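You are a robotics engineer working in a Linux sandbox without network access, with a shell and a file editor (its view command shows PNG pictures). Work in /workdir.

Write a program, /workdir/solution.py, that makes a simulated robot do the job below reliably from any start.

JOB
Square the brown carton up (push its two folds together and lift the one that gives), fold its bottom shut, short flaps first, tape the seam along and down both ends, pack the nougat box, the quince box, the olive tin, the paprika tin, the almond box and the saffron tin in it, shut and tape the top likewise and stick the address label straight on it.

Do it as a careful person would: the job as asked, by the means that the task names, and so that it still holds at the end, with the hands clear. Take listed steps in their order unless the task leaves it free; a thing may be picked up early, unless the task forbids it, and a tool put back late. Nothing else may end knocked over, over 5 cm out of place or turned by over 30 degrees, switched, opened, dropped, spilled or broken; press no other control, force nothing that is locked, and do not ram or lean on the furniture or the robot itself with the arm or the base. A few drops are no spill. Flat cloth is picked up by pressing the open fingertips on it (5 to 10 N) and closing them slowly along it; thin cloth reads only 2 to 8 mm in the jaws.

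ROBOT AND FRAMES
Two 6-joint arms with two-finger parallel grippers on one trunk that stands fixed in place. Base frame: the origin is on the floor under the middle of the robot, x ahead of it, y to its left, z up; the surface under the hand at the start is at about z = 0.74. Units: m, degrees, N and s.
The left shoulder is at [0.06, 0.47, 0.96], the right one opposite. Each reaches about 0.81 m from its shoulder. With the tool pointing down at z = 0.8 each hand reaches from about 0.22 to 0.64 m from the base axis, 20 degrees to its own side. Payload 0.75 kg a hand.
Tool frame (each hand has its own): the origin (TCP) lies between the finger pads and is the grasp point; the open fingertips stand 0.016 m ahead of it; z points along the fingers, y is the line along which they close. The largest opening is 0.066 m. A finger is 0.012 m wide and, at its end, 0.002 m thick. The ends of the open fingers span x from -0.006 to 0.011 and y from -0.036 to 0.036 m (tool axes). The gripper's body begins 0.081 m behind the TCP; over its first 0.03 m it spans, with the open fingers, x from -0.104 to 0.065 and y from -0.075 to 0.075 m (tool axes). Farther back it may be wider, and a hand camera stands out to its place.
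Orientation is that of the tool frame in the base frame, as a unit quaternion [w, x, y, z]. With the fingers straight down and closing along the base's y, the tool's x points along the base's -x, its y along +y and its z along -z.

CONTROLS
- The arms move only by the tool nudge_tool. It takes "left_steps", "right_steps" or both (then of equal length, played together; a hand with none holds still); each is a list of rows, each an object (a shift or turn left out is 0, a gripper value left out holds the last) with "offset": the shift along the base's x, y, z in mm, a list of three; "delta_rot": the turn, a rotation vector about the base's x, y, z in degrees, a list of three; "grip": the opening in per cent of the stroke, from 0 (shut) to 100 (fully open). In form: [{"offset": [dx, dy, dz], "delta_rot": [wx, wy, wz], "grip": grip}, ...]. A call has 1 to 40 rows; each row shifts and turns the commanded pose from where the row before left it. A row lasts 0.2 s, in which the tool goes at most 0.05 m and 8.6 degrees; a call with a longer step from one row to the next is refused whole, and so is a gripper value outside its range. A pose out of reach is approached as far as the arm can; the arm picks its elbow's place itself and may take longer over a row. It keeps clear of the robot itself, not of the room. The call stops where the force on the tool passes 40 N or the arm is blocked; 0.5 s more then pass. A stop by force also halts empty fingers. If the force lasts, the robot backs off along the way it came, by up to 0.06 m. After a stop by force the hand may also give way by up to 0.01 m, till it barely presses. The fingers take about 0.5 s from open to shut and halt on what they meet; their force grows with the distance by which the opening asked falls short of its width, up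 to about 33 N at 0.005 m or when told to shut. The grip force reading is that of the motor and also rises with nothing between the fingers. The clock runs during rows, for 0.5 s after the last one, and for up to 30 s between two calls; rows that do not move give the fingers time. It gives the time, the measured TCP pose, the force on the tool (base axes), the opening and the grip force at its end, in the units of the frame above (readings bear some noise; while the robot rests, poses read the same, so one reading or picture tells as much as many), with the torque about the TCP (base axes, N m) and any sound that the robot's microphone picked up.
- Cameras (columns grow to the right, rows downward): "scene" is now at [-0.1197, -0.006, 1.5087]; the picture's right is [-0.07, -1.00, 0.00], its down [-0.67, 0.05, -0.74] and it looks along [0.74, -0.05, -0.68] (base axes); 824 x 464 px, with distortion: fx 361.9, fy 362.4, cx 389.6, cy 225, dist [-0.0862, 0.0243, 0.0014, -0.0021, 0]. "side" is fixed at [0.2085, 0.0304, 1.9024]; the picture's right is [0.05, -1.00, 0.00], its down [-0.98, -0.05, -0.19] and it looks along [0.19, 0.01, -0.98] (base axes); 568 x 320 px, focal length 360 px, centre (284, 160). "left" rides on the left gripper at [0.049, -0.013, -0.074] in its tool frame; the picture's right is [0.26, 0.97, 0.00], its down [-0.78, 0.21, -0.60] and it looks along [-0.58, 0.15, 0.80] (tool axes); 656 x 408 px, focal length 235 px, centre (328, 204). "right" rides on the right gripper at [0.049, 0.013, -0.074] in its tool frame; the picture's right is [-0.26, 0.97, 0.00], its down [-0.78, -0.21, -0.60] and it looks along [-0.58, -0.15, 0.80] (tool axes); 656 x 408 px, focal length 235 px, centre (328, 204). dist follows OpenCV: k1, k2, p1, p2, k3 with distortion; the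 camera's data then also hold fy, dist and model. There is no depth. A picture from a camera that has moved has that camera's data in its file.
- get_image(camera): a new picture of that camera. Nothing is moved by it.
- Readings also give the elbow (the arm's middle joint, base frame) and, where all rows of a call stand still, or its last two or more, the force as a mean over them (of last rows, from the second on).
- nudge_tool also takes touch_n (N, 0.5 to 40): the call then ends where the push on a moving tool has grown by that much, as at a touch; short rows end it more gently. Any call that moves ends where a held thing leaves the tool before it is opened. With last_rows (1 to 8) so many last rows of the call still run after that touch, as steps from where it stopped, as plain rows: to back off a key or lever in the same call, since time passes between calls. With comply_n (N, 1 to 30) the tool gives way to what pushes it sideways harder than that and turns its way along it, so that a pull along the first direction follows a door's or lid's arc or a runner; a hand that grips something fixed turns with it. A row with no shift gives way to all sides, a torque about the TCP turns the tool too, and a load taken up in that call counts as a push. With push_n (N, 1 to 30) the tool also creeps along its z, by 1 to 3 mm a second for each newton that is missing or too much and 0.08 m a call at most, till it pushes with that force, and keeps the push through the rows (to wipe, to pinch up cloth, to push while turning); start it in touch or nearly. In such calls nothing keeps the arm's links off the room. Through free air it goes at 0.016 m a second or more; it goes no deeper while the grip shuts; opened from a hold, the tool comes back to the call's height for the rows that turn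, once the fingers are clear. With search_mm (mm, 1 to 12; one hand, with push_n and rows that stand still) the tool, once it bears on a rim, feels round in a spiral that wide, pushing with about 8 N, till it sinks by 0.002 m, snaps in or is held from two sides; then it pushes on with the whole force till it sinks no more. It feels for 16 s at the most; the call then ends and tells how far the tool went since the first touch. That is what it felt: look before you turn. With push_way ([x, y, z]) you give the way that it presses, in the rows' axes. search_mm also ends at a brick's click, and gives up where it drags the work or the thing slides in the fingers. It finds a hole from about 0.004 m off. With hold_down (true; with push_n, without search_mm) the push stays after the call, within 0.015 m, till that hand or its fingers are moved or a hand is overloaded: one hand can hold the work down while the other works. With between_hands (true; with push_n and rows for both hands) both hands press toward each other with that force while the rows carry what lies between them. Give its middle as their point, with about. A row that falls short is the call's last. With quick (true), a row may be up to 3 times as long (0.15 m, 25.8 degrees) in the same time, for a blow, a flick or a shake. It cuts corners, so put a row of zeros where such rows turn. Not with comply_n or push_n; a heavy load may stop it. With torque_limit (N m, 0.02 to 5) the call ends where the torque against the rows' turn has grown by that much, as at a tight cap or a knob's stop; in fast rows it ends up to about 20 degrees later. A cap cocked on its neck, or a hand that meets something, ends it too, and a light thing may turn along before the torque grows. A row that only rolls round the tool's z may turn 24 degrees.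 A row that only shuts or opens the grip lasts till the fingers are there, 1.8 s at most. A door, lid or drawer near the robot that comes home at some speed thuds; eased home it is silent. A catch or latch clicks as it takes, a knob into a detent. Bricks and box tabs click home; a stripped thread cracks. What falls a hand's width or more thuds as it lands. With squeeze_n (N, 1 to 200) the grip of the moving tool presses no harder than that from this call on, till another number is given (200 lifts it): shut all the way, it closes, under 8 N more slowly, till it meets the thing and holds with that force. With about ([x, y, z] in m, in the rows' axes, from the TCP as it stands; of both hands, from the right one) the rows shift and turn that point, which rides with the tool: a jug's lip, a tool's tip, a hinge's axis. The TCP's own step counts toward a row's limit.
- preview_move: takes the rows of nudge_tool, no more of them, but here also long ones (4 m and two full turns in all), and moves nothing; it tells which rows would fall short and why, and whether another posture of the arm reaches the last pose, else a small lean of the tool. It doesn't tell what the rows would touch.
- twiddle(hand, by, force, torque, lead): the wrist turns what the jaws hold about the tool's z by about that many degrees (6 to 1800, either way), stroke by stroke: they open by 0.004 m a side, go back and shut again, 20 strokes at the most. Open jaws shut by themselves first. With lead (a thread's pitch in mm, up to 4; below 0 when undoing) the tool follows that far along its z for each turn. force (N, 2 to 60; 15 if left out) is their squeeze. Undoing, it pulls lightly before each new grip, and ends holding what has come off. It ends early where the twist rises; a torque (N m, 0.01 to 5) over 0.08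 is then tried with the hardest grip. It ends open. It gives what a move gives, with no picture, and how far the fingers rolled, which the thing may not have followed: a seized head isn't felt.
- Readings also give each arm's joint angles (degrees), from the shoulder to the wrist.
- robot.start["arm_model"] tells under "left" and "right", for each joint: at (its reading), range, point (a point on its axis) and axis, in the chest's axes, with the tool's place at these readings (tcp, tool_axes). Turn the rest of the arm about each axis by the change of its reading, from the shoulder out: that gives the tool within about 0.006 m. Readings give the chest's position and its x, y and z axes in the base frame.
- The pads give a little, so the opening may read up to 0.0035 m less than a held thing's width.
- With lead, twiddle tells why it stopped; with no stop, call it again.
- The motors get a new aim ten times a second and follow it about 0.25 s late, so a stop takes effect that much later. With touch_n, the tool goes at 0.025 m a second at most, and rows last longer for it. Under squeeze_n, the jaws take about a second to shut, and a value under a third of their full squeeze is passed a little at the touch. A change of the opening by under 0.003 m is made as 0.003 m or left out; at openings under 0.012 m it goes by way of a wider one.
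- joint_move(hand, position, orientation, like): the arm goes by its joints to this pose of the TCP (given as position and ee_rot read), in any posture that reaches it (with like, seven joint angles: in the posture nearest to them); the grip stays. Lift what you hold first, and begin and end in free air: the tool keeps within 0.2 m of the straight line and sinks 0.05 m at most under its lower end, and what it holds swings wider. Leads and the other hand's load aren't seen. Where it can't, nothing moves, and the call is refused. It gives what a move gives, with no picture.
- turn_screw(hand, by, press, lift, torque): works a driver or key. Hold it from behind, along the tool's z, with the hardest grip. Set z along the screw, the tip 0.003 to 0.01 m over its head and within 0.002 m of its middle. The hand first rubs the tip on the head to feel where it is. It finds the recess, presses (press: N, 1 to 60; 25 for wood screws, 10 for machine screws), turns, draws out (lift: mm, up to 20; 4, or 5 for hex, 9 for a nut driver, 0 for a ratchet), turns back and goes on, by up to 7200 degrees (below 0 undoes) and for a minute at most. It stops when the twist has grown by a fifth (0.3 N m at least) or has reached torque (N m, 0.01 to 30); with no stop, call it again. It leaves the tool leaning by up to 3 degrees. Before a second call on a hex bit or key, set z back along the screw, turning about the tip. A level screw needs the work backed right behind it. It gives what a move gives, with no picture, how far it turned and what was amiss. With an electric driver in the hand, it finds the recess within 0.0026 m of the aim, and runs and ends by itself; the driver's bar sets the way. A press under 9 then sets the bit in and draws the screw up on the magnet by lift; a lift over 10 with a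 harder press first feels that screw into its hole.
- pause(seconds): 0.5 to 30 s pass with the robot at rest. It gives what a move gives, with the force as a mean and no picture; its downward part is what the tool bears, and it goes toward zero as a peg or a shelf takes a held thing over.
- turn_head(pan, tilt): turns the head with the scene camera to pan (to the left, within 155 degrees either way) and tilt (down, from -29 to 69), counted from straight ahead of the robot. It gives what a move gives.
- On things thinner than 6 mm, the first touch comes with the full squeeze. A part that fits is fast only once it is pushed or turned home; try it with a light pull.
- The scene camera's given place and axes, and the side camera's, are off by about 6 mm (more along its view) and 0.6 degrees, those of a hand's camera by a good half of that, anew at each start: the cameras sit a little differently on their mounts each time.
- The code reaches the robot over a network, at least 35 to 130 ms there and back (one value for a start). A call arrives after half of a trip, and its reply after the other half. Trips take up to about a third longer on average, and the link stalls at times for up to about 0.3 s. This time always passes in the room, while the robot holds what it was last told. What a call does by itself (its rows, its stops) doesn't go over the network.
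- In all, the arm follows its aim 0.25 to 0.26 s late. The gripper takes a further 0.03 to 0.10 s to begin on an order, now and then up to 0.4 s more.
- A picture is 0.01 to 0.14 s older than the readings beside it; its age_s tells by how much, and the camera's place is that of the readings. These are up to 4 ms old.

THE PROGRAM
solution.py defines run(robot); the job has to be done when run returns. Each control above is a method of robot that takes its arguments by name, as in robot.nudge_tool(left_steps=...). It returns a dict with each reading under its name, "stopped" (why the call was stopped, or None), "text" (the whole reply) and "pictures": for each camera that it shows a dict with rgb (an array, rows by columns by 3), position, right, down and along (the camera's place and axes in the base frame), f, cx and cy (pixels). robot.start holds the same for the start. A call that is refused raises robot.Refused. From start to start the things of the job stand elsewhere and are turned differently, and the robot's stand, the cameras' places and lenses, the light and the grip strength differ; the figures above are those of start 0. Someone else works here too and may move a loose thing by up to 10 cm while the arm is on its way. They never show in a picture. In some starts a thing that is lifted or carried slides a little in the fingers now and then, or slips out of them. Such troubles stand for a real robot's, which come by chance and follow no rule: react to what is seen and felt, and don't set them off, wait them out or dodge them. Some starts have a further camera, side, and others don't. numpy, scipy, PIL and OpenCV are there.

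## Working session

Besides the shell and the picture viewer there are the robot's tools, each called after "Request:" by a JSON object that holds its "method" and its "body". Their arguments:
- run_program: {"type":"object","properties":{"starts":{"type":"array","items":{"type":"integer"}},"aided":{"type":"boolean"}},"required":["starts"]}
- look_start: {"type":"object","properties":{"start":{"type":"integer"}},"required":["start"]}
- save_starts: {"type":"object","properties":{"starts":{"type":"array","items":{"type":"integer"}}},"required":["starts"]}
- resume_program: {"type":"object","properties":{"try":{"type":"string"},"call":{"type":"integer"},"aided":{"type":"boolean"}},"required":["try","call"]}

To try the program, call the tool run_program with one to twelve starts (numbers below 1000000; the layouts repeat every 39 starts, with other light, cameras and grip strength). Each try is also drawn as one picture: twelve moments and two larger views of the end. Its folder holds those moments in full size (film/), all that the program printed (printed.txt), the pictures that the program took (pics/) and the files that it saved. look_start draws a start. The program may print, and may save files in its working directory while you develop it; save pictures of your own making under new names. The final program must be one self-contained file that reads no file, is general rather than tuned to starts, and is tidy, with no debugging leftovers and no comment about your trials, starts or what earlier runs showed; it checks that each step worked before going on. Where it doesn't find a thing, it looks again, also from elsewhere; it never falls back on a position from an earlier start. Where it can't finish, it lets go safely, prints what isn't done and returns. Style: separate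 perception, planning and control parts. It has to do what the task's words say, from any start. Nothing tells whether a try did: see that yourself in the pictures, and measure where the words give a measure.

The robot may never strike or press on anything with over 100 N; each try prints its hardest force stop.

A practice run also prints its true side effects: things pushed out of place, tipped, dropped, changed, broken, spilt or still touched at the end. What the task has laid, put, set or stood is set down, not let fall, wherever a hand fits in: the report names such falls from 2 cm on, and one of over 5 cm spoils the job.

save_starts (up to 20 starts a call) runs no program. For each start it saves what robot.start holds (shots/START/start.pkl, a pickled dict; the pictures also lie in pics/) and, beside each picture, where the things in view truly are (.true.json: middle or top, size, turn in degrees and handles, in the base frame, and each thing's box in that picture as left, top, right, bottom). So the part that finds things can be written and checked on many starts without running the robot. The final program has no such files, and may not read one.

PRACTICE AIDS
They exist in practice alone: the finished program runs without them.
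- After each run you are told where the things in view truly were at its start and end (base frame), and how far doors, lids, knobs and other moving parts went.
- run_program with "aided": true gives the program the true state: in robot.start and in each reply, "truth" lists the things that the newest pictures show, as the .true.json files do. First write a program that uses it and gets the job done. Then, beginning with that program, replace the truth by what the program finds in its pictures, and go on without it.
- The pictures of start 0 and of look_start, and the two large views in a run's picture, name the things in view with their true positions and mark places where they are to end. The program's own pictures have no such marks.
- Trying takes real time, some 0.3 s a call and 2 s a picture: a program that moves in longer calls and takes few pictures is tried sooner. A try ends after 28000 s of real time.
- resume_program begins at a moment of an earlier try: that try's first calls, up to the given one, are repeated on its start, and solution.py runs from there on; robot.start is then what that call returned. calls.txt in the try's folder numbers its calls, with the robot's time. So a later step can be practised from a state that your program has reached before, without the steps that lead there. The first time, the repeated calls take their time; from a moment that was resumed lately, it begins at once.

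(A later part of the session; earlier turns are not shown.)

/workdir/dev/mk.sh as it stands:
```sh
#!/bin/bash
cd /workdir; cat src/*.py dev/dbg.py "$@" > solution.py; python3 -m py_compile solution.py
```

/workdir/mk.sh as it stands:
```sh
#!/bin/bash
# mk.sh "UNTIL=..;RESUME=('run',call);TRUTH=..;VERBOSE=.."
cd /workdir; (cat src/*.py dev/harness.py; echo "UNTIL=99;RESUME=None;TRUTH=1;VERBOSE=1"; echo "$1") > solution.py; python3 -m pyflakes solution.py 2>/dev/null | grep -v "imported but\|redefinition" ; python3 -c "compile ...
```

```bash
cd /workdir && cat src/c_things.py
```

```text
# ======================================================================================
# Perception: the things of the job
# ======================================================================================

LYING, ON_FLAPS, UPRIGHT = "lying", "on its flaps", "upright"
LENGTH, WIDTH, HEIGHT, CARD, FLAP = 0.21, 0.14, 0.096, 0.004, 0.071
FAR, LEFT, NEAR, RIGHT = range(4)


def brown(view):
    return view.tint(32, 8, 0.24, 0.62)


class Carton:
    """The carton as a tube: x along its long walls, z toward the end that is being worked on.

    corner is the angle between the walls; flaps tells how far those of that end are folded in.
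    """

    def __init__(self, x, y, yaw, corner, stance, flaps=(0, 0, 0, 0)):
        self.numbers, self.stance, self.flaps = vec(x, y, yaw, corner), stance, np.array(flaps, float)
        self.yaw, self.corner, self.u = yaw, corner, heading(yaw)
        self.w = cross(Z, self.u)
        if stance == LYING:
            self.pose = Pose(vec(x, y, TABLE + CARD + WIDTH / 2 * sind(corner)), frame(-self.w, x=self.u))
        else:
            self.pose = Pose(vec(x, y, TABLE + HEIGHT / 2 + (FLAP if stance == ON_FLAPS else CARD / 2)), rot_z(yaw))
        self.middle = self.pose.p
        self.top = self.middle + Z * (HEIGHT + CARD) / 2

    def moved(self, numbers):
        return Carton(*numbers, *self.numbers[len(numbers):], self.stance, self.flaps)

    def with_flaps(self, angles):
        return Carton(*self.numbers, self.stance, [angles.get(side, old) for side, old in enumerate(self.flaps)])

    def facing(self, yaw):
        """The same standing carton, with its x the way that is nearer to yaw."""
        halves = round((yaw - self.yaw) / 180)
        return Carton(*self.numbers + (0, 0, 180 * halves, 0), self.stance, np.roll(self.flaps, 2 * halves))

    def wall(self, side):
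        """The middle of a wall, with its y outward."""
        slant = heading(self.corner)
        centre, along = (slant * WIDTH / 2, X) if side % 2 else (X * LENGTH / 2, -slant)
        sign = 1 if side < 2 else -1
        out = cross(Z, along)
        return self.pose @ Pose(sign * (centre + out * CARD / 2), np.column_stack([sign * along, sign * out, Z]))

    def hinge(self, side, end=1):
        """The middle of a flap's crease, with its y outward and its z along the unfolded flap."""
        return self.wall(side) @ Pose(Z * end * (HEIGHT / 2 - (0 if side % 2 else CARD)), np.diag([end, 1.0, end]))

    def flap(self, side, angle, end=1):
        pose = self.hinge(side, end) @ Pose(np.zeros(3), rot_x(angle)) @ Pose(Z * (FLAP + 0.001) / 2, np.eye(3))
        return Box(pose, ((LENGTH if side % 2 else WIDTH) / 2 - 0.0025, CARD / 2, (FLAP - 0.001) / 2))

    def parts(self):
        """The four flaps of the working end, the walls, and the other flaps."""
        return ([self.flap(side, self.flaps[side]) for side in range(4)]
                + [Box(self.wall(side), ((LENGTH if side % 2 else WIDTH) / 2, CARD / 2, HEIGHT / 2)) for side in range(4)]
                + [self.flap(side, 0, -1) for side in range(4) if self.stance != UPRIGHT])

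    def model(self, numbers):
        return self.moved(numbers).parts()


def find_flat_carton(view):
    """The flat carton anywhere before the robot, and how sure that is."""
    flat = Carton(0.42, 0.05, 0, 2, LYING)
    rough, _ = match(view, brown(view), flat.model, flat.middle, 0.25, range(-180, 0, 6), 0.006)
    place, backing = fit(flat.model, rough, (0.02, 0.02, 6), [view], brown, (8, 5, 3))
    return flat.moved(place), backing


def by_its_creases(flat, views):
    """The flat carton turned so that its x points to the fold that gives, as the slots of its upper side tell."""
    def darkness(carton, view):
        uv = view.project(carton.pose @ np.array([(-0.035 + dx, 0.004, z) for dx in (-0.012, -0.002, 0, 0.002, 0.012)
                                                  for z in (-0.1, -0.085, -0.07, 0.07, 0.085, 0.1)])).reshape(5, -1, 2)
        shade = sample(view.rgb.mean(2), uv)
        return ((np.minimum(shade[0], shade[4]) - shade[1:4].min(0)) * sample(view.clear, uv).min(0)).sum()

    return max((flat, flat.moved(flat.numbers + (0, 0, 180, 0))), key=lambda c: sum(darkness(c, view) for view in views))


def flap_evidence(carton, side, views, tints, screens):
    """How much of a flap's edges the views show where this carton has them, less what they lack."""
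    parts, total = carton.parts(), 0.0
    for view, tint in zip(views, tints):
        outline = Outline(parts, view, [side], screens).search(2, tint)
        total += (np.minimum(outline.strength, 0.6) * np.exp(-outline.offset ** 2 / 2.5) - 0.17).sum()
    return total


def find_carton(expected, views, radius, flaps=None, screens=()):
    """The carton within radius of where it is expected, and how sure that is.

    flaps: for each side whose flap may have moved, the least and the greatest angle.
    """
    tints, flaps = [brown(view) for view in views], flaps or {}
    turn = min(90, 15 + 400 * radius)
    place, _ = match(views[0], tints[0], expected.model, expected.middle, radius,
                     expected.yaw + np.arange(-turn, turn + 1, 4), 0.004)
    x, _ = fit(expected.model, np.r_[place, expected.corner], (0.008, 0.008, 4, 2), views, brown, (6, 4, 3), screens=screens)
    carton = expected.moved(x)
    spread = np.r_[0.004, 0.004, 2, 2, [5 if side in flaps else 2 for side in range(4)]]
    for _ in range(2 if flaps else 1):
        for side, (least, most) in flaps.items():
            angles = np.arange(least, most + 1, 4)
            scores = [flap_evidence(carton.with_flaps({side: a}), side, views, tints, screens) for a in angles]
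            carton = carton.with_flaps({side: angles[np.argmax(scores - 0.01 * np.abs(angles - expected.flaps[side]))]})
        x, backing = fit(lambda x: Carton(*x[:4], expected.stance, x[4:]).parts(), np.r_[carton.numbers, carton.flaps],
                         spread, views, brown, (3, 2, 2), screens=screens)
        carton = Carton(*x[:4], expected.stance, x[4:])
    return carton, backing


def find_lying_carton(expected, views):
    """The carton on its side, however far it stands open."""
    def score(corner):
        guess = Carton(*expected.numbers[:3], corner, LYING)
        place, likeness = match(views[0], brown(views[0]), guess.model, guess.middle, 0.1, guess.yaw + np.arange(-24, 25, 6), 0.005)
        return likeness, guess.moved(place)

    guesses = sorted(map(score, (2, 20, 40, 55, 70, 85, 100)), key=lambda item: -item[0])
    return max((find_carton(guess, views, 0.01) for _, guess in guesses[:3]), key=lambda item: item[1])


GOODS = {  # size, and hue, its tolerance and least saturation
    "nougat box": ((0.100, 0.042, 0.024), None),
    "quince box": ((0.066, 0.046, 0.034), (29, 8, 0.54)),
    "olive tin": ((0.066, 0.044, 0.030), (92, 20, 0.25)),
    "paprika tin": ((0.050, 0.036, 0.040), (3, 10, 0.45)),
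    "almond box": ((0.060, 0.040, 0.036), (-145, 15, 0.35)),
    "saffron tin": ((0.042, 0.034, 0.024), (50, 7, 0.55)),
}
BOARD = vec(0.2, 0.3, 0.01)


def lying_box(size, foot):
    """The model of a box that stands level; a fourth number, if any, raises it."""
    return lambda x: [Box(Pose(vec(x[0], x[1], foot + size[2] / 2 + sum(x[3:])), rot_z(x[2])), np.array(size) / 2)]


def pale_wood(view):
    return view.tint(41, 7, 0.12, 0.31)


def lettered_cream(view):
    """Pale, with dark lettering near."""
    stroke = disc(max(2, 0.007 * view.focal[0] / (view.pose.p[2] - TABLE)))
    paper = cv2.morphologyEx(view.rgb, cv2.MORPH_CLOSE, stroke)
    light = paper.max(2)
    pale = ramp((light - paper.min(2)) / (light + 0.03), 0.19, 0.11) * ramp(light, 0.6, 0.8)
    ink = ramp((paper - view.rgb).mean(2) / (light + 0.03), 0.08, 0.2) * cv2.erode(pale, disc(1))
    return np.float32(pale * ramp(cv2.blur(cv2.dilate(ink, stroke), (2 * len(stroke) - 1,) * 2), 0.05, 0.4))


def goods_tint(name, view):
    colour = GOODS[name][1]
    return colour and view.tint(*colour)


def yaw_of(pose):
    return atan2d(pose.R[1, 0], pose.R[0, 0])


def find_goods(name, view, middle, radius, foot, size=None):
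    """One of the goods as a box, and how sure that is."""
    size, tint = size or GOODS[name][0], goods_tint(name, view)
    model = lying_box(size, foot)
    sought = lying_box((*size[:2], 0), foot + size[2]) if tint is None else model
    likeness, place = lettered_cream(view) if tint is None else tint, middle
    for span in (radius, 0.02):
        place, score = match(view, likeness, sought, vec(*place[:2], foot + size[2]), span, range(0, 180, 6), 0.002)
    place, backing = fit(model, place, (0.005, 0.005, 6), [view], lambda view: tint, (4, 3, 2))
    return model(place)[0], min(2 * score, 0.3 + backing)


def box_close_up(box, view, screens=()):
    """A box that is roughly known, by its edges alone: from near, glare takes its colours."""
    model = lying_box(2 * box.half, box.pose.p[2] - box.half[2])
    place, score = match_edges(view, model, vec(*box.pose.p[:2], yaw_of(box.pose)), 0.03, 48, screens)
    place, _ = fit(model, place, (0.003, 0.003, 4), [view], None, (3, 2), screens=screens)
    return model(place)[0], score


def find_board(view):
    model = lying_box(BOARD, TABLE)
    wares = np.max([goods_tint(name, view) for name in GOODS if GOODS[name][1]], axis=0)
    likeness = np.maximum(pale_wood(view), 0.8 * wares)
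    place, score = match(view, likeness, model, vec(0.48, 0.38, TABLE), 0.25, range(0, 180, 5), 0.005)
    place, _ = fit(model, place, (0.01, 0.01, 5), [view], pale_wood, (5, 3))
    return model(place), 2 * score


ROLLER = 0.012
GUN_HEIGHT = TABLE + 0.029
GUN_CENTRE = vec(-0.141, 0.049, 0)
GUN_BALLS = np.array([(0, 0, 0, 0.027), (-0.041, 0.015, 0, 0.034), (-0.105, 0.058, 0, 0.06), (-0.161, 0.032, 0, 0.035)]
                     + [(x, 0.032, 0, 0.019) for x in (-0.21, -0.245, -0.28)])


def gun_parts(pose):
    """The hub, handle and roll of the tape gun: its origin is in the roller, x to the nose, y to the roll."""
    def at(*place):
        return pose @ Pose(vec(*place), np.eye(3))

    return [Cylinder(at(-0.105, 0.058, 0), 0.038, 0.0255), Box(at(-0.229, 0.032, 0), (0.0645, 0.009, 0.0155)),
            Cylinder(at(-0.105, 0.058, 0), 0.054, 0.025)]


def whole_gun(pose):
    return gun_parts(pose) + [Box(pose @ Pose(vec(-0.086, 0.009, 0), np.eye(3)), (0.098, 0.025, 0.029))]


def lying_gun(x):
    """The gun's pose on the table, from the place of its middle."""
    return Pose(vec(x[0], x[1], GUN_HEIGHT), rot_z(x[2])) @ Pose(-GUN_CENTRE, np.eye(3))


def gun_green(view):
    return view.tint(145, 25, 0.17)


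def gun_colours(view):
    return np.maximum(gun_green(view), view.tint(30, 9, 0.46))


def find_gun(view, middle, radius):
    def greens(x):
        hub, handle, _ = gun_parts(lying_gun(x))
        return [Cylinder(hub.pose + Z * hub.half[2], hub.half[0], 0), handle]

    place = middle
    for span, yaws in ((radius, range(-180, 180, 8)), (0.02, None)):
        place, score = match(view, gun_green(view), greens, vec(*place[:2], GUN_HEIGHT + 0.02), span,
                             yaws or place[2] + np.arange(-8, 9, 2))
    return gun_close_up(lying_gun(place), view)[0], 1.5 * score


def gun_close_up(gun, view):
    """The lying gun whose place is known to a centimetre or two."""
    reach = 0.022 * view.focal[0] / norm(view.pose.p - gun.p)
    place, _ = fit(lambda x: gun_parts(lying_gun(x)), vec(*(gun @ GUN_CENTRE)[:2], yaw_of(gun)), (0.008, 0.008, 4), [view],
                   gun_colours, np.geomspace(reach, 2, 5).round().astype(int))
    return lying_gun(place), support(gun_parts(lying_gun(place)), [view])


GUN_PLATE = [(-0.182, 0.0125), (0.002, -0.008), (0.004, 0.005), (-0.071, 0.07), (-0.182, 0.07)]


def held_gun_parts(pose):
    """From aside, the side plate, the roller and the tape that leads to it show too."""
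    return gun_parts(pose) + [Sheet(pose - pose.R[:, 2] * 0.028, GUN_PLATE), Cylinder(pose, ROLLER, 0.025),
                              Box(pose @ Pose(vec(-0.034, 0.037, 0), rot_z(-63.6)), (0.05, 0, 0.025))]


def find_held_gun(gun, held_at, view, screens):
    """The gun, which may have slid and twisted about this point of its handle, and how sure that is."""
    def slid(x):
        return gun @ Pose(held_at + x[:3], from_rotvec(x[3:])) @ Pose(-held_at, np.eye(3))

    def model(x):
        return held_gun_parts(slid(x))

    gauge, outline = edge_gauge(view, 1.0), Outline(model(np.zeros(6)), view, screens=screens)
    if len(outline.uv) < 30:
        return gun, 0
    small = [(slide, 0, rise, -lever * skew, twist, lever) for slide in np.arange(-0.008, 0.017, 0.004) for rise in (-0.003, 0.002)
             for twist in np.arange(-9, 9.1, 1.5) for lever in np.arange(-6, 8.1, 2) for skew in (0, 1)]
    large = [(slide, 0, rise, 0, twist, lever) for slide in np.arange(-0.008, 0.029, 0.006) for rise in np.arange(-0.039, 0.01, 0.004)
             for twist in np.arange(-25, 25.1, 2) for lever in (-2, 1)]
    slips, points = np.array(small + large), gun.inverse() @ outline.points - held_at
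    places = points @ Rotation.from_rotvec(slips[:, 3:], degrees=True).as_matrix().transpose(0, 2, 1) + held_at + slips[:, None, :3]
    scores = gauge(outline, gun @ places) - 0.04 * (np.arange(len(slips)) >= len(small))
    x, _ = fit(model, slips[scores.argmax()], (0.004, 0.002, 0.002, 1.5, 1.5, 1.5), [view], None, (3, 2, 2), screens=screens)
    return slid(x), scores.max()


LABEL = vec(0.09, 0.06, 0)
LABEL_HEIGHT = TABLE + 0.0755
FEEDER = vec(0.1086, 0.118, 0.074)


def feeder_parts(x):
    """The label and the feeder under it, from the label's middle and the way into the feeder."""
    label = Pose(vec(x[0], x[1], LABEL_HEIGHT), rot_z(x[2]))
    return [Box(label, LABEL / 2), Box(label @ Pose(vec(0.0425, 0, -0.0385), np.eye(3)), FEEDER / 2)]


def slate(view):
    bluish = np.maximum(ramp(view.saturation, 0.25, 0.15), ramp(np.abs(wrap(view.hue + 140)), 45, 30))
    return np.float32(ramp(view.value, 0.74, 0.6) * bluish)


def find_feeder(views, middle, radius):
    view, place = views[0], middle
    for span in (radius, 0.02):
        place, score = match(view, slate(view), feeder_parts, vec(*place[:2], LABEL_HEIGHT), span, range(-84, 85, 6), unlike=1)
    body = feeder_parts(place)[1].pose.p
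    guesses = [vec(*(body - 0.0425 * heading(yaw))[:2], yaw) for yaw in place[2] + vec(0, 90, -90) if abs(yaw) < 100]
    place, _ = max((match_edges(view, feeder_parts, guess, 0.024, 12) for guess in guesses), key=lambda item: item[1])
    place, backing = fit(feeder_parts, place, (0.004, 0.004, 4), views, None, (4, 3, 2))
    return feeder_parts(place), min(2 * score, 0.3 + backing)


def leaflet_parts(x):
    """The leaflet on its stand, from the middle of its foot."""
    foot = Pose(vec(x[0], x[1], TABLE), rot_z(x[2]) @ rot_y(33))
    return [Box(foot @ Pose(Z * 0.158, np.eye(3)), (0.003, 0.21, 0.158))]


def find_leaflet(view):
    """By its rows of drawings on white."""
    stroke = disc(0.036 * view.focal[0])
    paper = cv2.morphologyEx(view.rgb.min(2), cv2.MORPH_CLOSE, stroke)
    drawn = ramp(paper - view.rgb.min(2), 0.15, 0.3)
    likeness = np.float32(ramp(paper, 0.6, 0.75) * ramp(cv2.morphologyEx(drawn, cv2.MORPH_CLOSE, stroke), 0.2, 0.6))
    place = vec(0.66, 0.05)
    for radius in (0.25, 0.08, 0.03):
        place, score = match(view, likeness, leaflet_parts, vec(*place[:2], TABLE), radius, range(-30, 31, 6), 0.008)
    place, _ = fit(leaflet_parts, place, (0.02, 0.02, 5), [view], None, (8, 5, 3))
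    return leaflet_parts(place), 2 * score
```

```bash
cd /workdir && ./mk.sh "UNTIL=6;RESUME=[('077_start3',121),('076_start17',128)]" && ls runs | tail -14 && grep "==" runs/076_start17/log.txt runs/077_start3/log.txt
```

```text
071_start17
071_start2
071_start3
071_start35
072_start17
072_start3
073_start17
073_start3
074_start17
075_start17
076_start17
077_start3
078_start3
079_start3
runs/076_start17/log.txt:== folding the bottom shut call 89 t184
runs/076_start17/log.txt:== taping the bottom call 128 t273
runs/076_start17/log.txt:== turning the carton over call 190 t379
runs/077_start3/log.txt:== folding the bottom shut call 85 t188
runs/077_start3/log.txt:== taping the bottom call 121 t277
runs/077_start3/log.txt:== turning the carton over call 182 t368
runs/077_start3/log.txt:== end call 200 t421
```

```bash
cd /workdir && cat src/b_vision.py
```

```text
# ======================================================================================
# Perception: pictures, and fitting boxes and cylinders to what they show
# ======================================================================================

TABLE = 0.74


def ramp(value, zero, one):
    return np.clip((value - zero) / (one - zero), 0, 1)


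def sample(image, uv):
    """The picture's values at places given as rows by columns by 2; zero outside it."""
    uv = np.clip(uv, -99, 9999).astype(np.float32)
    return cv2.remap(image, uv[..., 0], uv[..., 1], cv2.INTER_LINEAR)


def disc(radius):
    return cv2.getStructuringElement(cv2.MORPH_ELLIPSE, (2 * int(radius) + 1,) * 2)


class View:
    """A picture, balanced on the white table, and the place of its camera."""

    def __init__(self, name, picture):
        self.name, self.picture = name, picture
        self.told = Pose(picture["position"], frame(picture["along"], x=np.array(picture["right"], float)))
        self.pose = self.told
        self.joints = None
        self.focal = vec(picture["f"], picture.get("fy", picture["f"]))
        self.centre = vec(picture["cx"], picture["cy"]) - 0.5
        self.distortion = np.array(picture.get("dist", np.zeros(5)), float)
        self.rgb = picture["rgb"].astype(np.float32)
        self.clear = np.ones(self.rgb.shape[:2], np.float32)
        self.rgb /= self.white()
        r, g, b = cv2.split(cv2.GaussianBlur(self.rgb, (0, 0), 0.7))
        self.value = np.maximum(np.maximum(r, g), b)
        self.saturation = (self.value - np.minimum(np.minimum(r, g), b)) / (self.value + 0.03)
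        self.hue = atan2d((g - b) * 0.866, r - (g + b) / 2)

    def white(self):
        table = np.stack(np.meshgrid(np.linspace(0.3, 0.6, 30), np.linspace(-0.6, 0.6, 90), [TABLE]), -1)[:, :, 0]
        for pixels in (sample(self.rgb, self.project(table)).reshape(-1, 3), self.rgb[::4, ::4].reshape(-1, 3)):
            pixels = pixels[pixels.min(1) > np.maximum(0.8 * pixels.max(1), 110)]
            if len(pixels) > 100:
                bluish = pixels[:, 2] / pixels[:, 0]
                pixels = pixels[bluish >= np.percentile(bluish, 30)]
                return np.median(pixels[pixels.min(1) >= np.median(pixels.min(1))], 0)
        return np.float32(215)

    def project(self, points, pose=None):
        local = (pose or self.pose).inverse() @ points
        flat = local[..., :2] / np.maximum(local[..., 2:], 1e-3)
        if self.distortion.any():
            k1, k2, p1, p2, _ = self.distortion
            square = np.minimum((flat ** 2).sum(-1, keepdims=True), 4)
            skew = 2 * (flat @ (p2, p1))[..., None]
            flat = flat * (1 + k1 * square + k2 * square ** 2 + skew) + square * (p2, p1)
        return flat * self.focal + self.centre

    def hide(self, balls):
        """Marks where the robot, given as balls (x, y, z, radius), is in the picture."""
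        height, width = self.clear.shape
        uv = np.stack(np.meshgrid(np.arange(1.5, width, 4), np.arange(1.5, height, 4)), -1)
        flat = cv2.undistortPoints(((uv - self.centre) / self.focal).reshape(-1, 1, 2), np.eye(3), self.distortion)
        rays = np.c_[flat[:, 0], np.ones(len(flat))]
        rays /= np.linalg.norm(rays, axis=1, keepdims=True)
        middles = self.pose.inverse() @ balls[:, :3]
        grazing = (middles ** 2).sum(1) - balls[:, 3] ** 2
        hit = (rays @ middles[grazing > 0].T > np.sqrt(grazing[grazing > 0])).any(1)
        self.clear = cv2.resize(np.float32(~hit).reshape(uv.shape[:2]), (width, height))

    def tint(self, hue, width, least, most=2.0):
        """How well each pixel has this hue, and a saturation between least and most."""
        return np.float32(ramp(np.abs(wrap(self.hue - hue)), width + 5, width - 1)
                          * ramp(self.saturation, least - 0.05, least + 0.05)
                          * ramp(self.saturation, most + 0.05, most - 0.05))

    def on_plane(self, image, middle, radius, cell):
        """The picture as seen from above on the level plane through middle: x along rows, y down."""
        steps = np.arange(-round(radius / cell), round(radius / cell) + 1) * cell
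        uv = self.project(np.stack(np.meshgrid(steps, steps, [0]), -1)[:, :, 0] + middle)
        return sample(image, uv) * sample(self.clear, uv)


class Box:
    """A box with these half sizes."""
    CORNERS = np.array(list(itertools.product((-1, 1), repeat=3)), float)
    EDGES = [(np.eye(3)[a], np.eye(3)[(a + 1) % 3] * i, np.eye(3)[(a + 2) % 3] * j)
             for a in range(3) for i in (-1, 1) for j in (-1, 1)]

    def __init__(self, pose, half):
        self.pose, self.half = pose, np.array(half, float)

    def corners(self):
        return self.pose @ (self.CORNERS * self.half)

    def edges(self, eye, step):
        """In its own axes, for an eye there: points on the edges in sight, their direction, and the way out."""
        found = [np.zeros((0, 9))]
        for along, one, other in self.EDGES:
            facing = sum(eye @ side > abs(self.half @ side) for side in (one, other))
            count = int(2 * (self.half @ along) / step)
            if count and (facing == 1 or facing == 2 and self.half.min() > 0.004):
                middle = (one + other) * self.half
                out = unit(cross(along, middle - eye) if facing == 1 else one + other)
                points = middle + np.outer((np.arange(count) + 0.5) / count * 2 - 1, along * self.half)
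                found.append(np.c_[points, np.tile(np.r_[along, out * np.sign(out @ middle)], (count, 1))])
        return np.split(np.concatenate(found), 3, axis=1)

    def blocks(self, eye, points, beyond=False):
        """Which rays from the eye meet it before their point (or, with beyond, anywhere)."""
        start, way = (eye - self.pose.p) @ self.pose.R, (points - eye) @ self.pose.R + 1e-12
        near, far = (-self.half - start) / way, (self.half - start) / way
        enters, leaves = np.minimum(near, far).max(1), np.maximum(near, far).min(1)
        return (enters < leaves) & (leaves > 0) & (beyond | (enters < 1))

    def distance(self, points):
        outside = np.abs(self.pose.inverse() @ points) - self.half
        return np.linalg.norm(np.maximum(outside, 0), axis=-1) + np.minimum(outside.max(-1), 0)


class Cylinder(Box):
    """A cylinder about its z."""
    CORNERS = np.array([(cosd(a), sind(a), z) for a in range(0, 360, 20) for z in (-1, 1)])

    def __init__(self, pose, radius, half_height):
        super().__init__(pose, (radius, radius, half_height))

    def edges(self, eye, step):
        radius, _, height = self.half
        angles = np.linspace(0, 360, max(8, int(2 * np.pi * radius / step)), endpoint=False)
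        out = np.c_[cosd(angles), sind(angles), 0 * angles]
        found = []
        for end in (-1, 1):
            rim, along = out * radius + Z * end * height, np.cross(Z, out)
            way = np.cross(along, rim - eye)
            way *= np.sign((way * rim).sum(1, keepdims=True)) / np.linalg.norm(way, axis=1, keepdims=True)
            found.append(np.c_[rim, along, way][(end * eye[2] > height) | (out @ eye > radius)])
            grazing = np.degrees(np.arccos(radius / max(norm(eye[:2]), radius)))
            side = heading(atan2d(eye[1], eye[0]) + end * grazing)
            found += [np.r_[side * radius + Z * z, Z, side][None] for z in np.arange(step - height, height, step)]
        return np.split(np.concatenate(found), 3, axis=1)

    def blocks(self, eye, points, beyond=False):
        start, way = (eye - self.pose.p) @ self.pose.R, (points - eye) @ self.pose.R + 1e-12
        square = (way[:, :2] ** 2).sum(1)
        nearest = -(way[:, :2] @ start[:2]) / square
        chord = np.sqrt(np.maximum(nearest ** 2 - (start[:2] @ start[:2] - self.half[0] ** 2) / square, 0))
        low, high = np.sort([(-self.half[2] - start[2]) / way[:, 2], (self.half[2] - start[2]) / way[:, 2]], axis=0)
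        enters, leaves = np.maximum(low, nearest - chord), np.minimum(high, nearest + chord)
        return (enters < leaves) & (leaves > 0) & (beyond | (enters < 1))

    def distance(self, points):
        local = self.pose.inverse() @ points
        outside = np.stack([np.linalg.norm(local[..., :2], axis=-1), np.abs(local[..., 2])], -1) - self.half[1:]
        return np.linalg.norm(np.maximum(outside, 0), axis=-1) + np.minimum(outside.max(-1), 0)


class Sheet:
    """A flat convex polygon, given anticlockwise in its own x and y."""

    def __init__(self, pose, polygon):
        self.pose, self.starts = pose, np.c_[polygon, np.zeros(len(polygon))]
        self.sides = np.roll(self.starts, -1, 0) - self.starts

    def edges(self, eye, step):
        found = []
        for start, side in zip(self.starts, self.sides):
            out = unit(cross(side, start - eye))
            found += [np.r_[start + unit(side) * length, unit(side), out * np.sign(out @ cross(side, Z))]
                      for length in np.arange(step / 2, norm(side), step)]
        return np.split(np.array(found), 3, axis=1)

    def blocks(self, eye, points, beyond=False):
        start, way = (eye - self.pose.p) @ self.pose.R, (points - eye) @ self.pose.R + 1e-12
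        part = -start[2] / way[:, 2]
        inside = np.cross(self.sides, (start + way * part[:, None])[:, None] - self.starts)[..., 2].min(1) > 0
        return inside & (beyond | (part < 1))


class Edge:
    """A straight piece of an outline, with the way out of the thing."""

    def __init__(self, start, end, out):
        self.pose, self.length = Pose(start, frame(end - start, x=out)), norm(end - start)

    def edges(self, eye, step):
        out = unit(cross(Z, eye))
        along = np.linspace(0.1, 0.9, 12)[:, None] * Z * self.length
        return along, 0 * along + Z, 0 * along + out * np.sign(out[0])

    def blocks(self, eye, points, beyond=False):
        return np.zeros(len(points), bool)


class Outline:
    """Points on the edges of some parts that a view should show, and the edges found near them."""

    def __init__(self, parts, view, only=None, screens=()):
        eye, rows = view.pose.p, []
        for i in range(len(parts)) if only is None else only:
            pose = parts[i].pose
            local, along, out = parts[i].edges(pose.inverse() @ eye, max(4 * norm(pose.p - eye) / view.focal[0], 0.003))
            rows.append(np.c_[np.full(len(local), i), local, pose @ local, along @ pose.R.T, out @ pose.R.T])
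        index, local, points, along, out = np.split(np.concatenate(rows), [1, 4, 7, 10], axis=1)
        uv = view.project(points)
        tangent = view.project(points + along * 1e-4) - uv
        normal = tangent[:, ::-1] * (1, -1) / (np.linalg.norm(tangent, axis=1, keepdims=True) + 1e-12)
        normal *= np.sign(((view.project(points + out * 1e-4) - uv) * normal).sum(1, keepdims=True))
        keep = (points - eye) @ view.pose.R[:, 2] > 0.02
        if len(uv):
            keep &= sample(view.clear, uv[None])[0] > 0.99
        keep &= ~np.any([part.blocks(eye, points + out * 0.0012) for part in [*parts, *screens]], axis=0)
        self.view, self.index, self.local = view, index[keep, 0].astype(int), local[keep]
        self.points, self.uv, self.normal = points[keep], uv[keep], normal[keep]
        self.rim = ~np.any([part.blocks(eye, (points + out * 0.003)[keep], True) for part in parts], axis=0)
        self.offset, self.strength = np.zeros((2, keep.sum()))

    def search(self, reach, tint=None):
        """Seeks within reach pixels across each edge: on the rim for the end of the tint, else for any step."""
        if not len(self.uv):
            return self
        steps = np.arange(-reach - 3, reach + 4)
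        across = self.uv[:, None] + self.normal[:, None] * steps[:, None]
        lines = [across + self.normal[:, None, ::-1] * (side, -side) for side in (-1.3, 0, 1.3)]
        colour = sum(sample(self.view.rgb, line) for line in lines) / 3

        def step_in(values):
            return (values[:, 4:-2] + values[:, 5:-1] - values[:, 2:-4] - values[:, 1:-5]) / 2

        change = step_in(colour)
        strength = np.linalg.norm(change, axis=2) / (colour[:, 3:-3].mean(2) + 0.25) * 2.5
        if tint is not None:
            fading = -step_in(sum(sample(tint, line) for line in lines) / 3)
            strength = np.where(self.rim[:, None], fading * (1 + 0.2 * np.tanh(strength)), strength * (reach <= 4))
            change = change - 0.85 * change.mean(2, keepdims=True) * self.rim[:, None, None]
        strength = strength * (sample(self.view.clear, across)[:, 3:-3] > 0.99)
        best = (strength * (1 - 0.35 * np.abs(steps[3:-3]) / (reach + 1))).argmax(1)
        rows = np.arange(len(best))
        window = colour[rows[:, None], best[:, None] + np.arange(7)]
        slope = np.maximum(np.einsum("nsc,nc->ns", np.diff(window, axis=1), change[rows, best]), 0) ** 2 + 1e-12
        self.offset = best - reach + slope @ np.arange(-2.5, 3) / slope.sum(1)
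        self.strength = np.minimum(strength[rows, best], 1)
        return self

    def misses(self, parts, pose=None):
        """How many pixels each point, as these parts have it, lies off the edge found for it."""
        axes, places = np.array([part.pose.R for part in parts]), np.array([part.pose.p for part in parts])
        points = places[self.index] + np.einsum("nij,nj->ni", axes[self.index], self.local)
        return ((self.view.project(points, pose) - self.uv) * self.normal).sum(1) - self.offset


def fit(model, guess, spread, views, tint=None, reaches=(10, 6, 3, 2), cameras=None, screens=(), prior=None):
    """Adjusts the numbers of a model till its edges lie on those in the views.

    model turns the numbers into parts, cameras (if given) into the views' poses; spread tells how
    far each may be off. Returns them and the share of the rim that was found where it should be.
    """
    x, spread = np.array(guess, float), np.array(spread, float)
    prior = x.copy() if prior is None else prior
    tints = [tint and tint(view) for view in views]

    def misses(x):
        parts, poses = model(x), cameras(x) if cameras else [None] * len(views)
        return np.concatenate([outline.misses(parts, pose) for outline, pose in zip(outlines, poses)])

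    for reach in reaches:
        for view, pose in zip(views, cameras(x) if cameras else ()):
            view.pose = pose
        outlines = [Outline(model(x), view, screens=screens).search(reach, t) for view, t in zip(views, tints)]
        trust = ramp(np.concatenate([outline.strength for outline in outlines]), 0.15, 0.5)
        left = misses(x)
        slopes = np.array([(misses(x + d * 1e-3) - left) / 1e-3 for d in np.diag(spread)]).T
        move = np.zeros(len(x))
        for scale in np.linspace(max(reach / 2, 0.7), max(reach / 6, 0.7), 6):
            weighted = slopes.T * trust / (1 + ((left + slopes @ move) / scale) ** 2) / (4 + scale ** 2)
            move = -np.linalg.solve(weighted @ slopes + np.eye(len(x)), weighted @ left + (x - prior) / spread)
        x = x + move * spread
    for view, pose in zip(views, cameras(x) if cameras else ()):
        view.pose = pose
    return x, support(model(x), views, tint, screens)


def support(parts, views, tint=None, screens=()):
    """The share of the parts' rim that the views show where it should be."""
    outlines = [Outline(parts, view, screens=screens).search(3, tint and tint(view)) for view in views]
    found = sum((o.rim & (o.strength > 0.25) & (np.abs(o.offset) < 1.5)).sum() for o in outlines)
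    return found / max(sum(o.rim.sum() for o in outlines), 20)


def match(view, likeness, model, middle, radius, yaws, cell=0.003, unlike=0):
    """Seeks a thing within radius of middle, by its likeness in each pixel.

    model turns (x, y, yaw) into parts, of which the first so many are unlike the thing.
    Returns the best (x, y, yaw) and its score, 1 at best.
    """
    eye, shadows = view.pose.p, []
    for yaw in yaws:
        rays = [part.corners() - eye for part in model(vec(*middle[:2], yaw))]
        shadows.append([(eye + r * (middle[2] - eye[2]) / np.minimum(r[:, 2:], -0.02) - middle)[:, :2] for r in rays])
    border = 0.012
    half = int(np.ceil((max(np.abs(s).max() for shadow in shadows for s in shadow) + border) / cell)) + 1
    seen = view.on_plane(2 * likeness - 1, middle, (round(radius / cell) + half) * cell, cell)
    best = (-9.0, None)
    for yaw, shadow in zip(yaws, shadows):
        inside = np.zeros((2 * half + 1,) * 2, np.float32)
        for i, points in reversed(list(enumerate(shadow))):
            cv2.fillConvexPoly(inside, cv2.convexHull(np.int32((points / cell + half) * 16)), int(i >= unlike), shift=4)
        ring = cv2.dilate(inside, disc(border / cell)) - inside
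        scores = cv2.matchTemplate(seen, 0.6 * inside / inside.sum() - 0.4 * ring / ring.sum(), cv2.TM_CCORR)
        _, score, _, place = cv2.minMaxLoc(scores)
        if score > best[0]:
            best = (score, vec(*(middle[:2] + (np.array(place) - len(scores) // 2) * cell), yaw))
    return best[1], best[0]


def edge_gauge(view, blur):
    """A function that tells how well an outline lies on edges of the picture, for each set of places of its points."""
    soft = np.log(cv2.GaussianBlur(view.rgb, (0, 0), blur) + 0.15)
    slopes = [cv2.Sobel(soft, -1, 1 - k, k) * view.clear[..., None] * blur / 8 for k in (0, 1)]

    def gauge(outline, places):
        uv = view.project(places)
        across, along = (np.linalg.norm(sum(sample(slopes[k], uv) * way[:, k:k + 1] for k in (0, 1)), axis=2)
                         for way in (outline.normal, outline.normal[:, ::-1] * (1, -1)))
        return np.clip((across - along) / 0.1, -0.3, 1).mean(1)
    return gauge


def match_edges(view, model, guess, radius, turn, screens=(), cell=0.002):
    """The (x, y, yaw) near the guess at which the model's edges lie best on edges of the picture."""
    gauge = edge_gauge(view, max(0.6 * cell * view.focal[0] / norm(view.pose.p - model(guess)[0].pose.p), 0.8))
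    steps = np.arange(-radius, radius + 1e-6, cell)
    shifts = np.array([(x, y, 0) for x in steps for y in steps])
    best = (-1.0, guess)
    for yaw in guess[2] + np.arange(-turn, turn + 1, 4):
        outline = Outline(model(vec(*guess[:2], yaw)), view, screens=screens)
        if len(outline.uv) > 10:
            scores = gauge(outline, outline.points + shifts[:, None])
            if scores.max() > best[0]:
                best = (scores.max(), vec(*(guess[:2] + shifts[scores.argmax(), :2]), yaw))
    return best[1], best[0]
```

Request:
{"method": "resume_program", "body": {"try": "077_start3", "call": 121, "aided": true}}

```text
start 3: the program ran to its end; ended at 359 s after 63 calls; force stops 0; side effects: pc gun is still touched; parcel right is still touched; picture: runs/080_start3/film.png
truly, at the start (base frame, m): brown carton middle [0.348, -0.019, 0.742], turned -118.0 degrees; nougat box middle [0.568, 0.365, 0.762], turned -76.0 degrees; brown carton inside top [0.311, 0.001, 0.813], turned -118.0 degrees; quince box middle [0.478, 0.396, 0.767], turned -76.0 degrees; olive tin middle [0.503, 0.295, 0.765], turned -76.0 degrees; paprika tin middle [0.398, 0.386, 0.77], turned -76.0 degrees; almond box middle [0.425, 0.276, 0.768], turned -76.0 degrees; saffron tin middle [0.35, 0.316, 0.762], turned -76.0 degrees; address label middle [0.33, -0.521, 0.815], turned -75.0 degrees; goods board middle [0.471, 0.341, 0.745], turned -76.0 degrees; brown carton left wall middle [0.364, 0.012, 0.748], turned to 2.0 degrees (shut 90.0, open 0.0); brown carton left top flap middle [0.435, -0.026, 0.748], turned to 0.0 degrees (shut 90.0, open 0.0); brown carton front top flap middle [0.421, -0.059, 0.742], turned to 0.0 degrees (shut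 90.0, open 0.0); brown carton back wall middle [0.281, -0.142, 0.751], turned to 178.0 degrees (shut 90.0, open 0.0); brown carton left bottom flap middle [0.294, 0.05, 0.748], turned to 0.0 degrees (shut 90.0, open 0.0); brown carton front bottom flap middle [0.274, 0.021, 0.742], turned to 0.0 degrees (shut 90.0, open 0.0)
truly, at the end (base frame, m): brown carton middle [0.284, -0.115, 0.88], turned 175.0 degrees; nougat box middle [0.568, 0.365, 0.762], turned -76.0 degrees; brown carton inside top [0.275, -0.19, 0.915], turned 175.0 degrees; quince box middle [0.478, 0.396, 0.767], turned -76.0 degrees; olive tin middle [0.503, 0.295, 0.765], turned -76.0 degrees; paprika tin middle [0.398, 0.386, 0.77], turned -76.0 degrees; almond box middle [0.425, 0.276, 0.768], turned -76.0 degrees; saffron tin middle [0.35, 0.316, 0.762], turned -76.0 degrees; address label middle [0.33, -0.521, 0.815], turned -75.0 degrees; green tape gun middle [0.153, -0.189, 1.035], turned -9.0 degrees; brown carton front bottom flap middle [0.276, -0.148, 0.949], turned to 48.0 degrees (shut 90.0, open 0.0); brown carton right bottom flap middle [0.205, -0.182, 0.895], turned to 116.1 degrees (shut 90.0, open 0.0); brown carton right wall middle [0.176, -0.178, 0.864], turned to 92.4 degrees (shut 90.0, open 0.0); brown carton front top flap middle [0.292, -0.108, 0.796], turned to -0.5 degrees (shut 90.0, open 0.0); brown carton left bottom flap middle [0.348, -0.198, 0.924], turned to 88.1 degrees (shut 90.0, open 0.0); brown carton back bottom flap middle [0.274, -0.246, 0.946], turned to 32.8 degrees (shut 90.0, open 0.0)
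truly, parts that move: brown carton left wall turns from 90 (shut) to 0 (open) degrees: 2 at the start, 2 to 91.4 on the way, 91.4 at the end; brown carton left top flap turns from 90 (shut) to 0 (open) degrees: 0 at the start, 0 to 0 on the way, -0 at the end; brown carton front top flap turns from 90 (shut) to 0 (open) degrees: 0 at the start, -0.5 to 1.5 on the way, -0.5 at the end; brown carton back wall turns from 90 (shut) to 0 (open) degrees: 178 at the start, 88.6 to 178 on the way, 88.6 at the end; brown carton left bottom flap turns from 90 (shut) to 0 (open) degrees: 0 at the start, 0 to 141.1 on the way, 88.1 at the end; brown carton front bottom flap turns from 90 (shut) to 0 (open) degrees: 0 at the start, -0.6 to 90.3 on the way, 48 at the end; brown carton right bottom flap turns from 90 (shut) to 0 (open) degrees: 0 at the start, 0 to 140.2 on the way, 116.1 at the end; brown carton right wall turns from 90 (shut) to 0 (open) degrees: 89.1 at the start, 87.2 to 92.6 on the way, 92.4 at the end
```

```bash
cd /workdir && cat runs/080_start3/log.txt
```

```text
== taping the bottom call 121 t277
  !131 t290 send stopped in row 6 (right hand): the held thing left the tool; the commanded pose is now the measured one 
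   gun 155 al -137 sd -12 up 26 p 62 roll 2 yaw 5 | true al -136 sd -13 up 26 p 63 roll 3 yaw 4 shift [7, 2, 1] turn [-0. -3. -1.] w21.7 
   gun 157 al -135 sd 1 up 35 p 62 roll -1 yaw 4 | true al -135 sd 1 up 35 p 62 roll 0 yaw 3 shift [6, 2, 1] turn [ 0. -3. -1.] w21.7 
   gun 159 al -135 sd -2 up -50 p 75 roll -0 yaw 5 | true al -131 sd -4 up -48 p 76 roll 1 yaw 4 shift [7, 1, 1] turn [ 1. -3. -1.] w21.7 
    onto the far end lead 9.0 t6 -0.26 al -123 sd -5 up -48 p 74 roll 0 yaw 5
    onto the far end lead 12.8 t6 -0.31 al -120 sd -5 up -47 p 74 roll 0 yaw 6
    onto the far end lead 15.6 t6 -0.30 al -118 sd -6 up -45 p 73 roll 0 yaw 6
    onto the far end lead 18.7 t6 -0.35 al -116 sd -4 up -45 p 73 roll -0 yaw 6
    up the far end lead 18.7 t6 -0.44 al -99 sd -7 up 2 p 66 roll 1 yaw 1
   gun 165 al -110 sd -10 up 12 p 64 roll 0 yaw 1 | true al -105 sd -9 up 7 p 64 roll 2 yaw -0 shift [6, 1, 1] turn [ 0. -3.  2.] w22.1 
   gun 167 al -114 sd -12 up 12 p 63 roll 0 yaw 1 | true al -103 sd -8 up 6 p 64 roll 2 yaw -0 shift [7, 2, 1] turn [ 0. -4.  3.] w22.5 
   gun 169 al -105 sd -9 up 12 p 66 roll 1 yaw 1 | true al -105 sd -8 up 6 p 63 roll 3 yaw -2 shift [7, 2, 1] turn [-1. -4.  6.] w23.2 
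  pin 174 on [311, -118] y22 c91.4 [88, 71, 89, 53] !!VISION on [314, -118] y22 c89.3 [90, 90, 90, 87]
   gun 177 al 38 sd -1 up 2 p 57 roll 0 yaw 0 | true al 39 sd -75 up 15 p 51 roll 24 yaw 8 shift [9, 3, 3] turn [ -4. -28.   6.] w23.6 
   gun 179 al 38 sd -1 up 2 p 57 roll 0 yaw 0 | true al 39 sd -75 up 15 p 51 roll 24 yaw 8 shift [9, 4, 3] turn [ -4. -28.   6.] w23.4 
   gun 181 al 38 sd -1 up 2 p 57 roll 0 yaw 0 | true al 39 sd -76 up 15 p 51 roll 24 yaw 9 shift [9, 3, 4] turn [ -4. -28.   6.] w23.4 
   gun 184 al 91 sd 0 up 5 p 45 roll -0 yaw 1 | true al 111 sd -65 up -2 p 45 roll 17 yaw 14 shift [11, 2, 3] turn [  1. -25.   0.] w21.7 
Traceback (most recent call last):
  File "solution.py", line 1891, in work
    return self.follow(strokes, first, last, step=step, free=False, **options)
           
  File "solution.py", line 1886, in follow
    return self.body.move({h: [pose for pose, _ in s] for h, s in stops.items()},
           
  File "solution.py", line 1713, in move
    return self.play({h: self.arms[h].joints_along(poses[h]) for h in paths}, loads, **options)
                         
  File "solution.py", line 1645, in joints_along
    raise Failure(f"the {self.hand} arm does not reach {pose.p.round(3)}")
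<run_path>.Failure: the right arm does not reach [ 0.1 -0.2  1. ]

cpu 7
```

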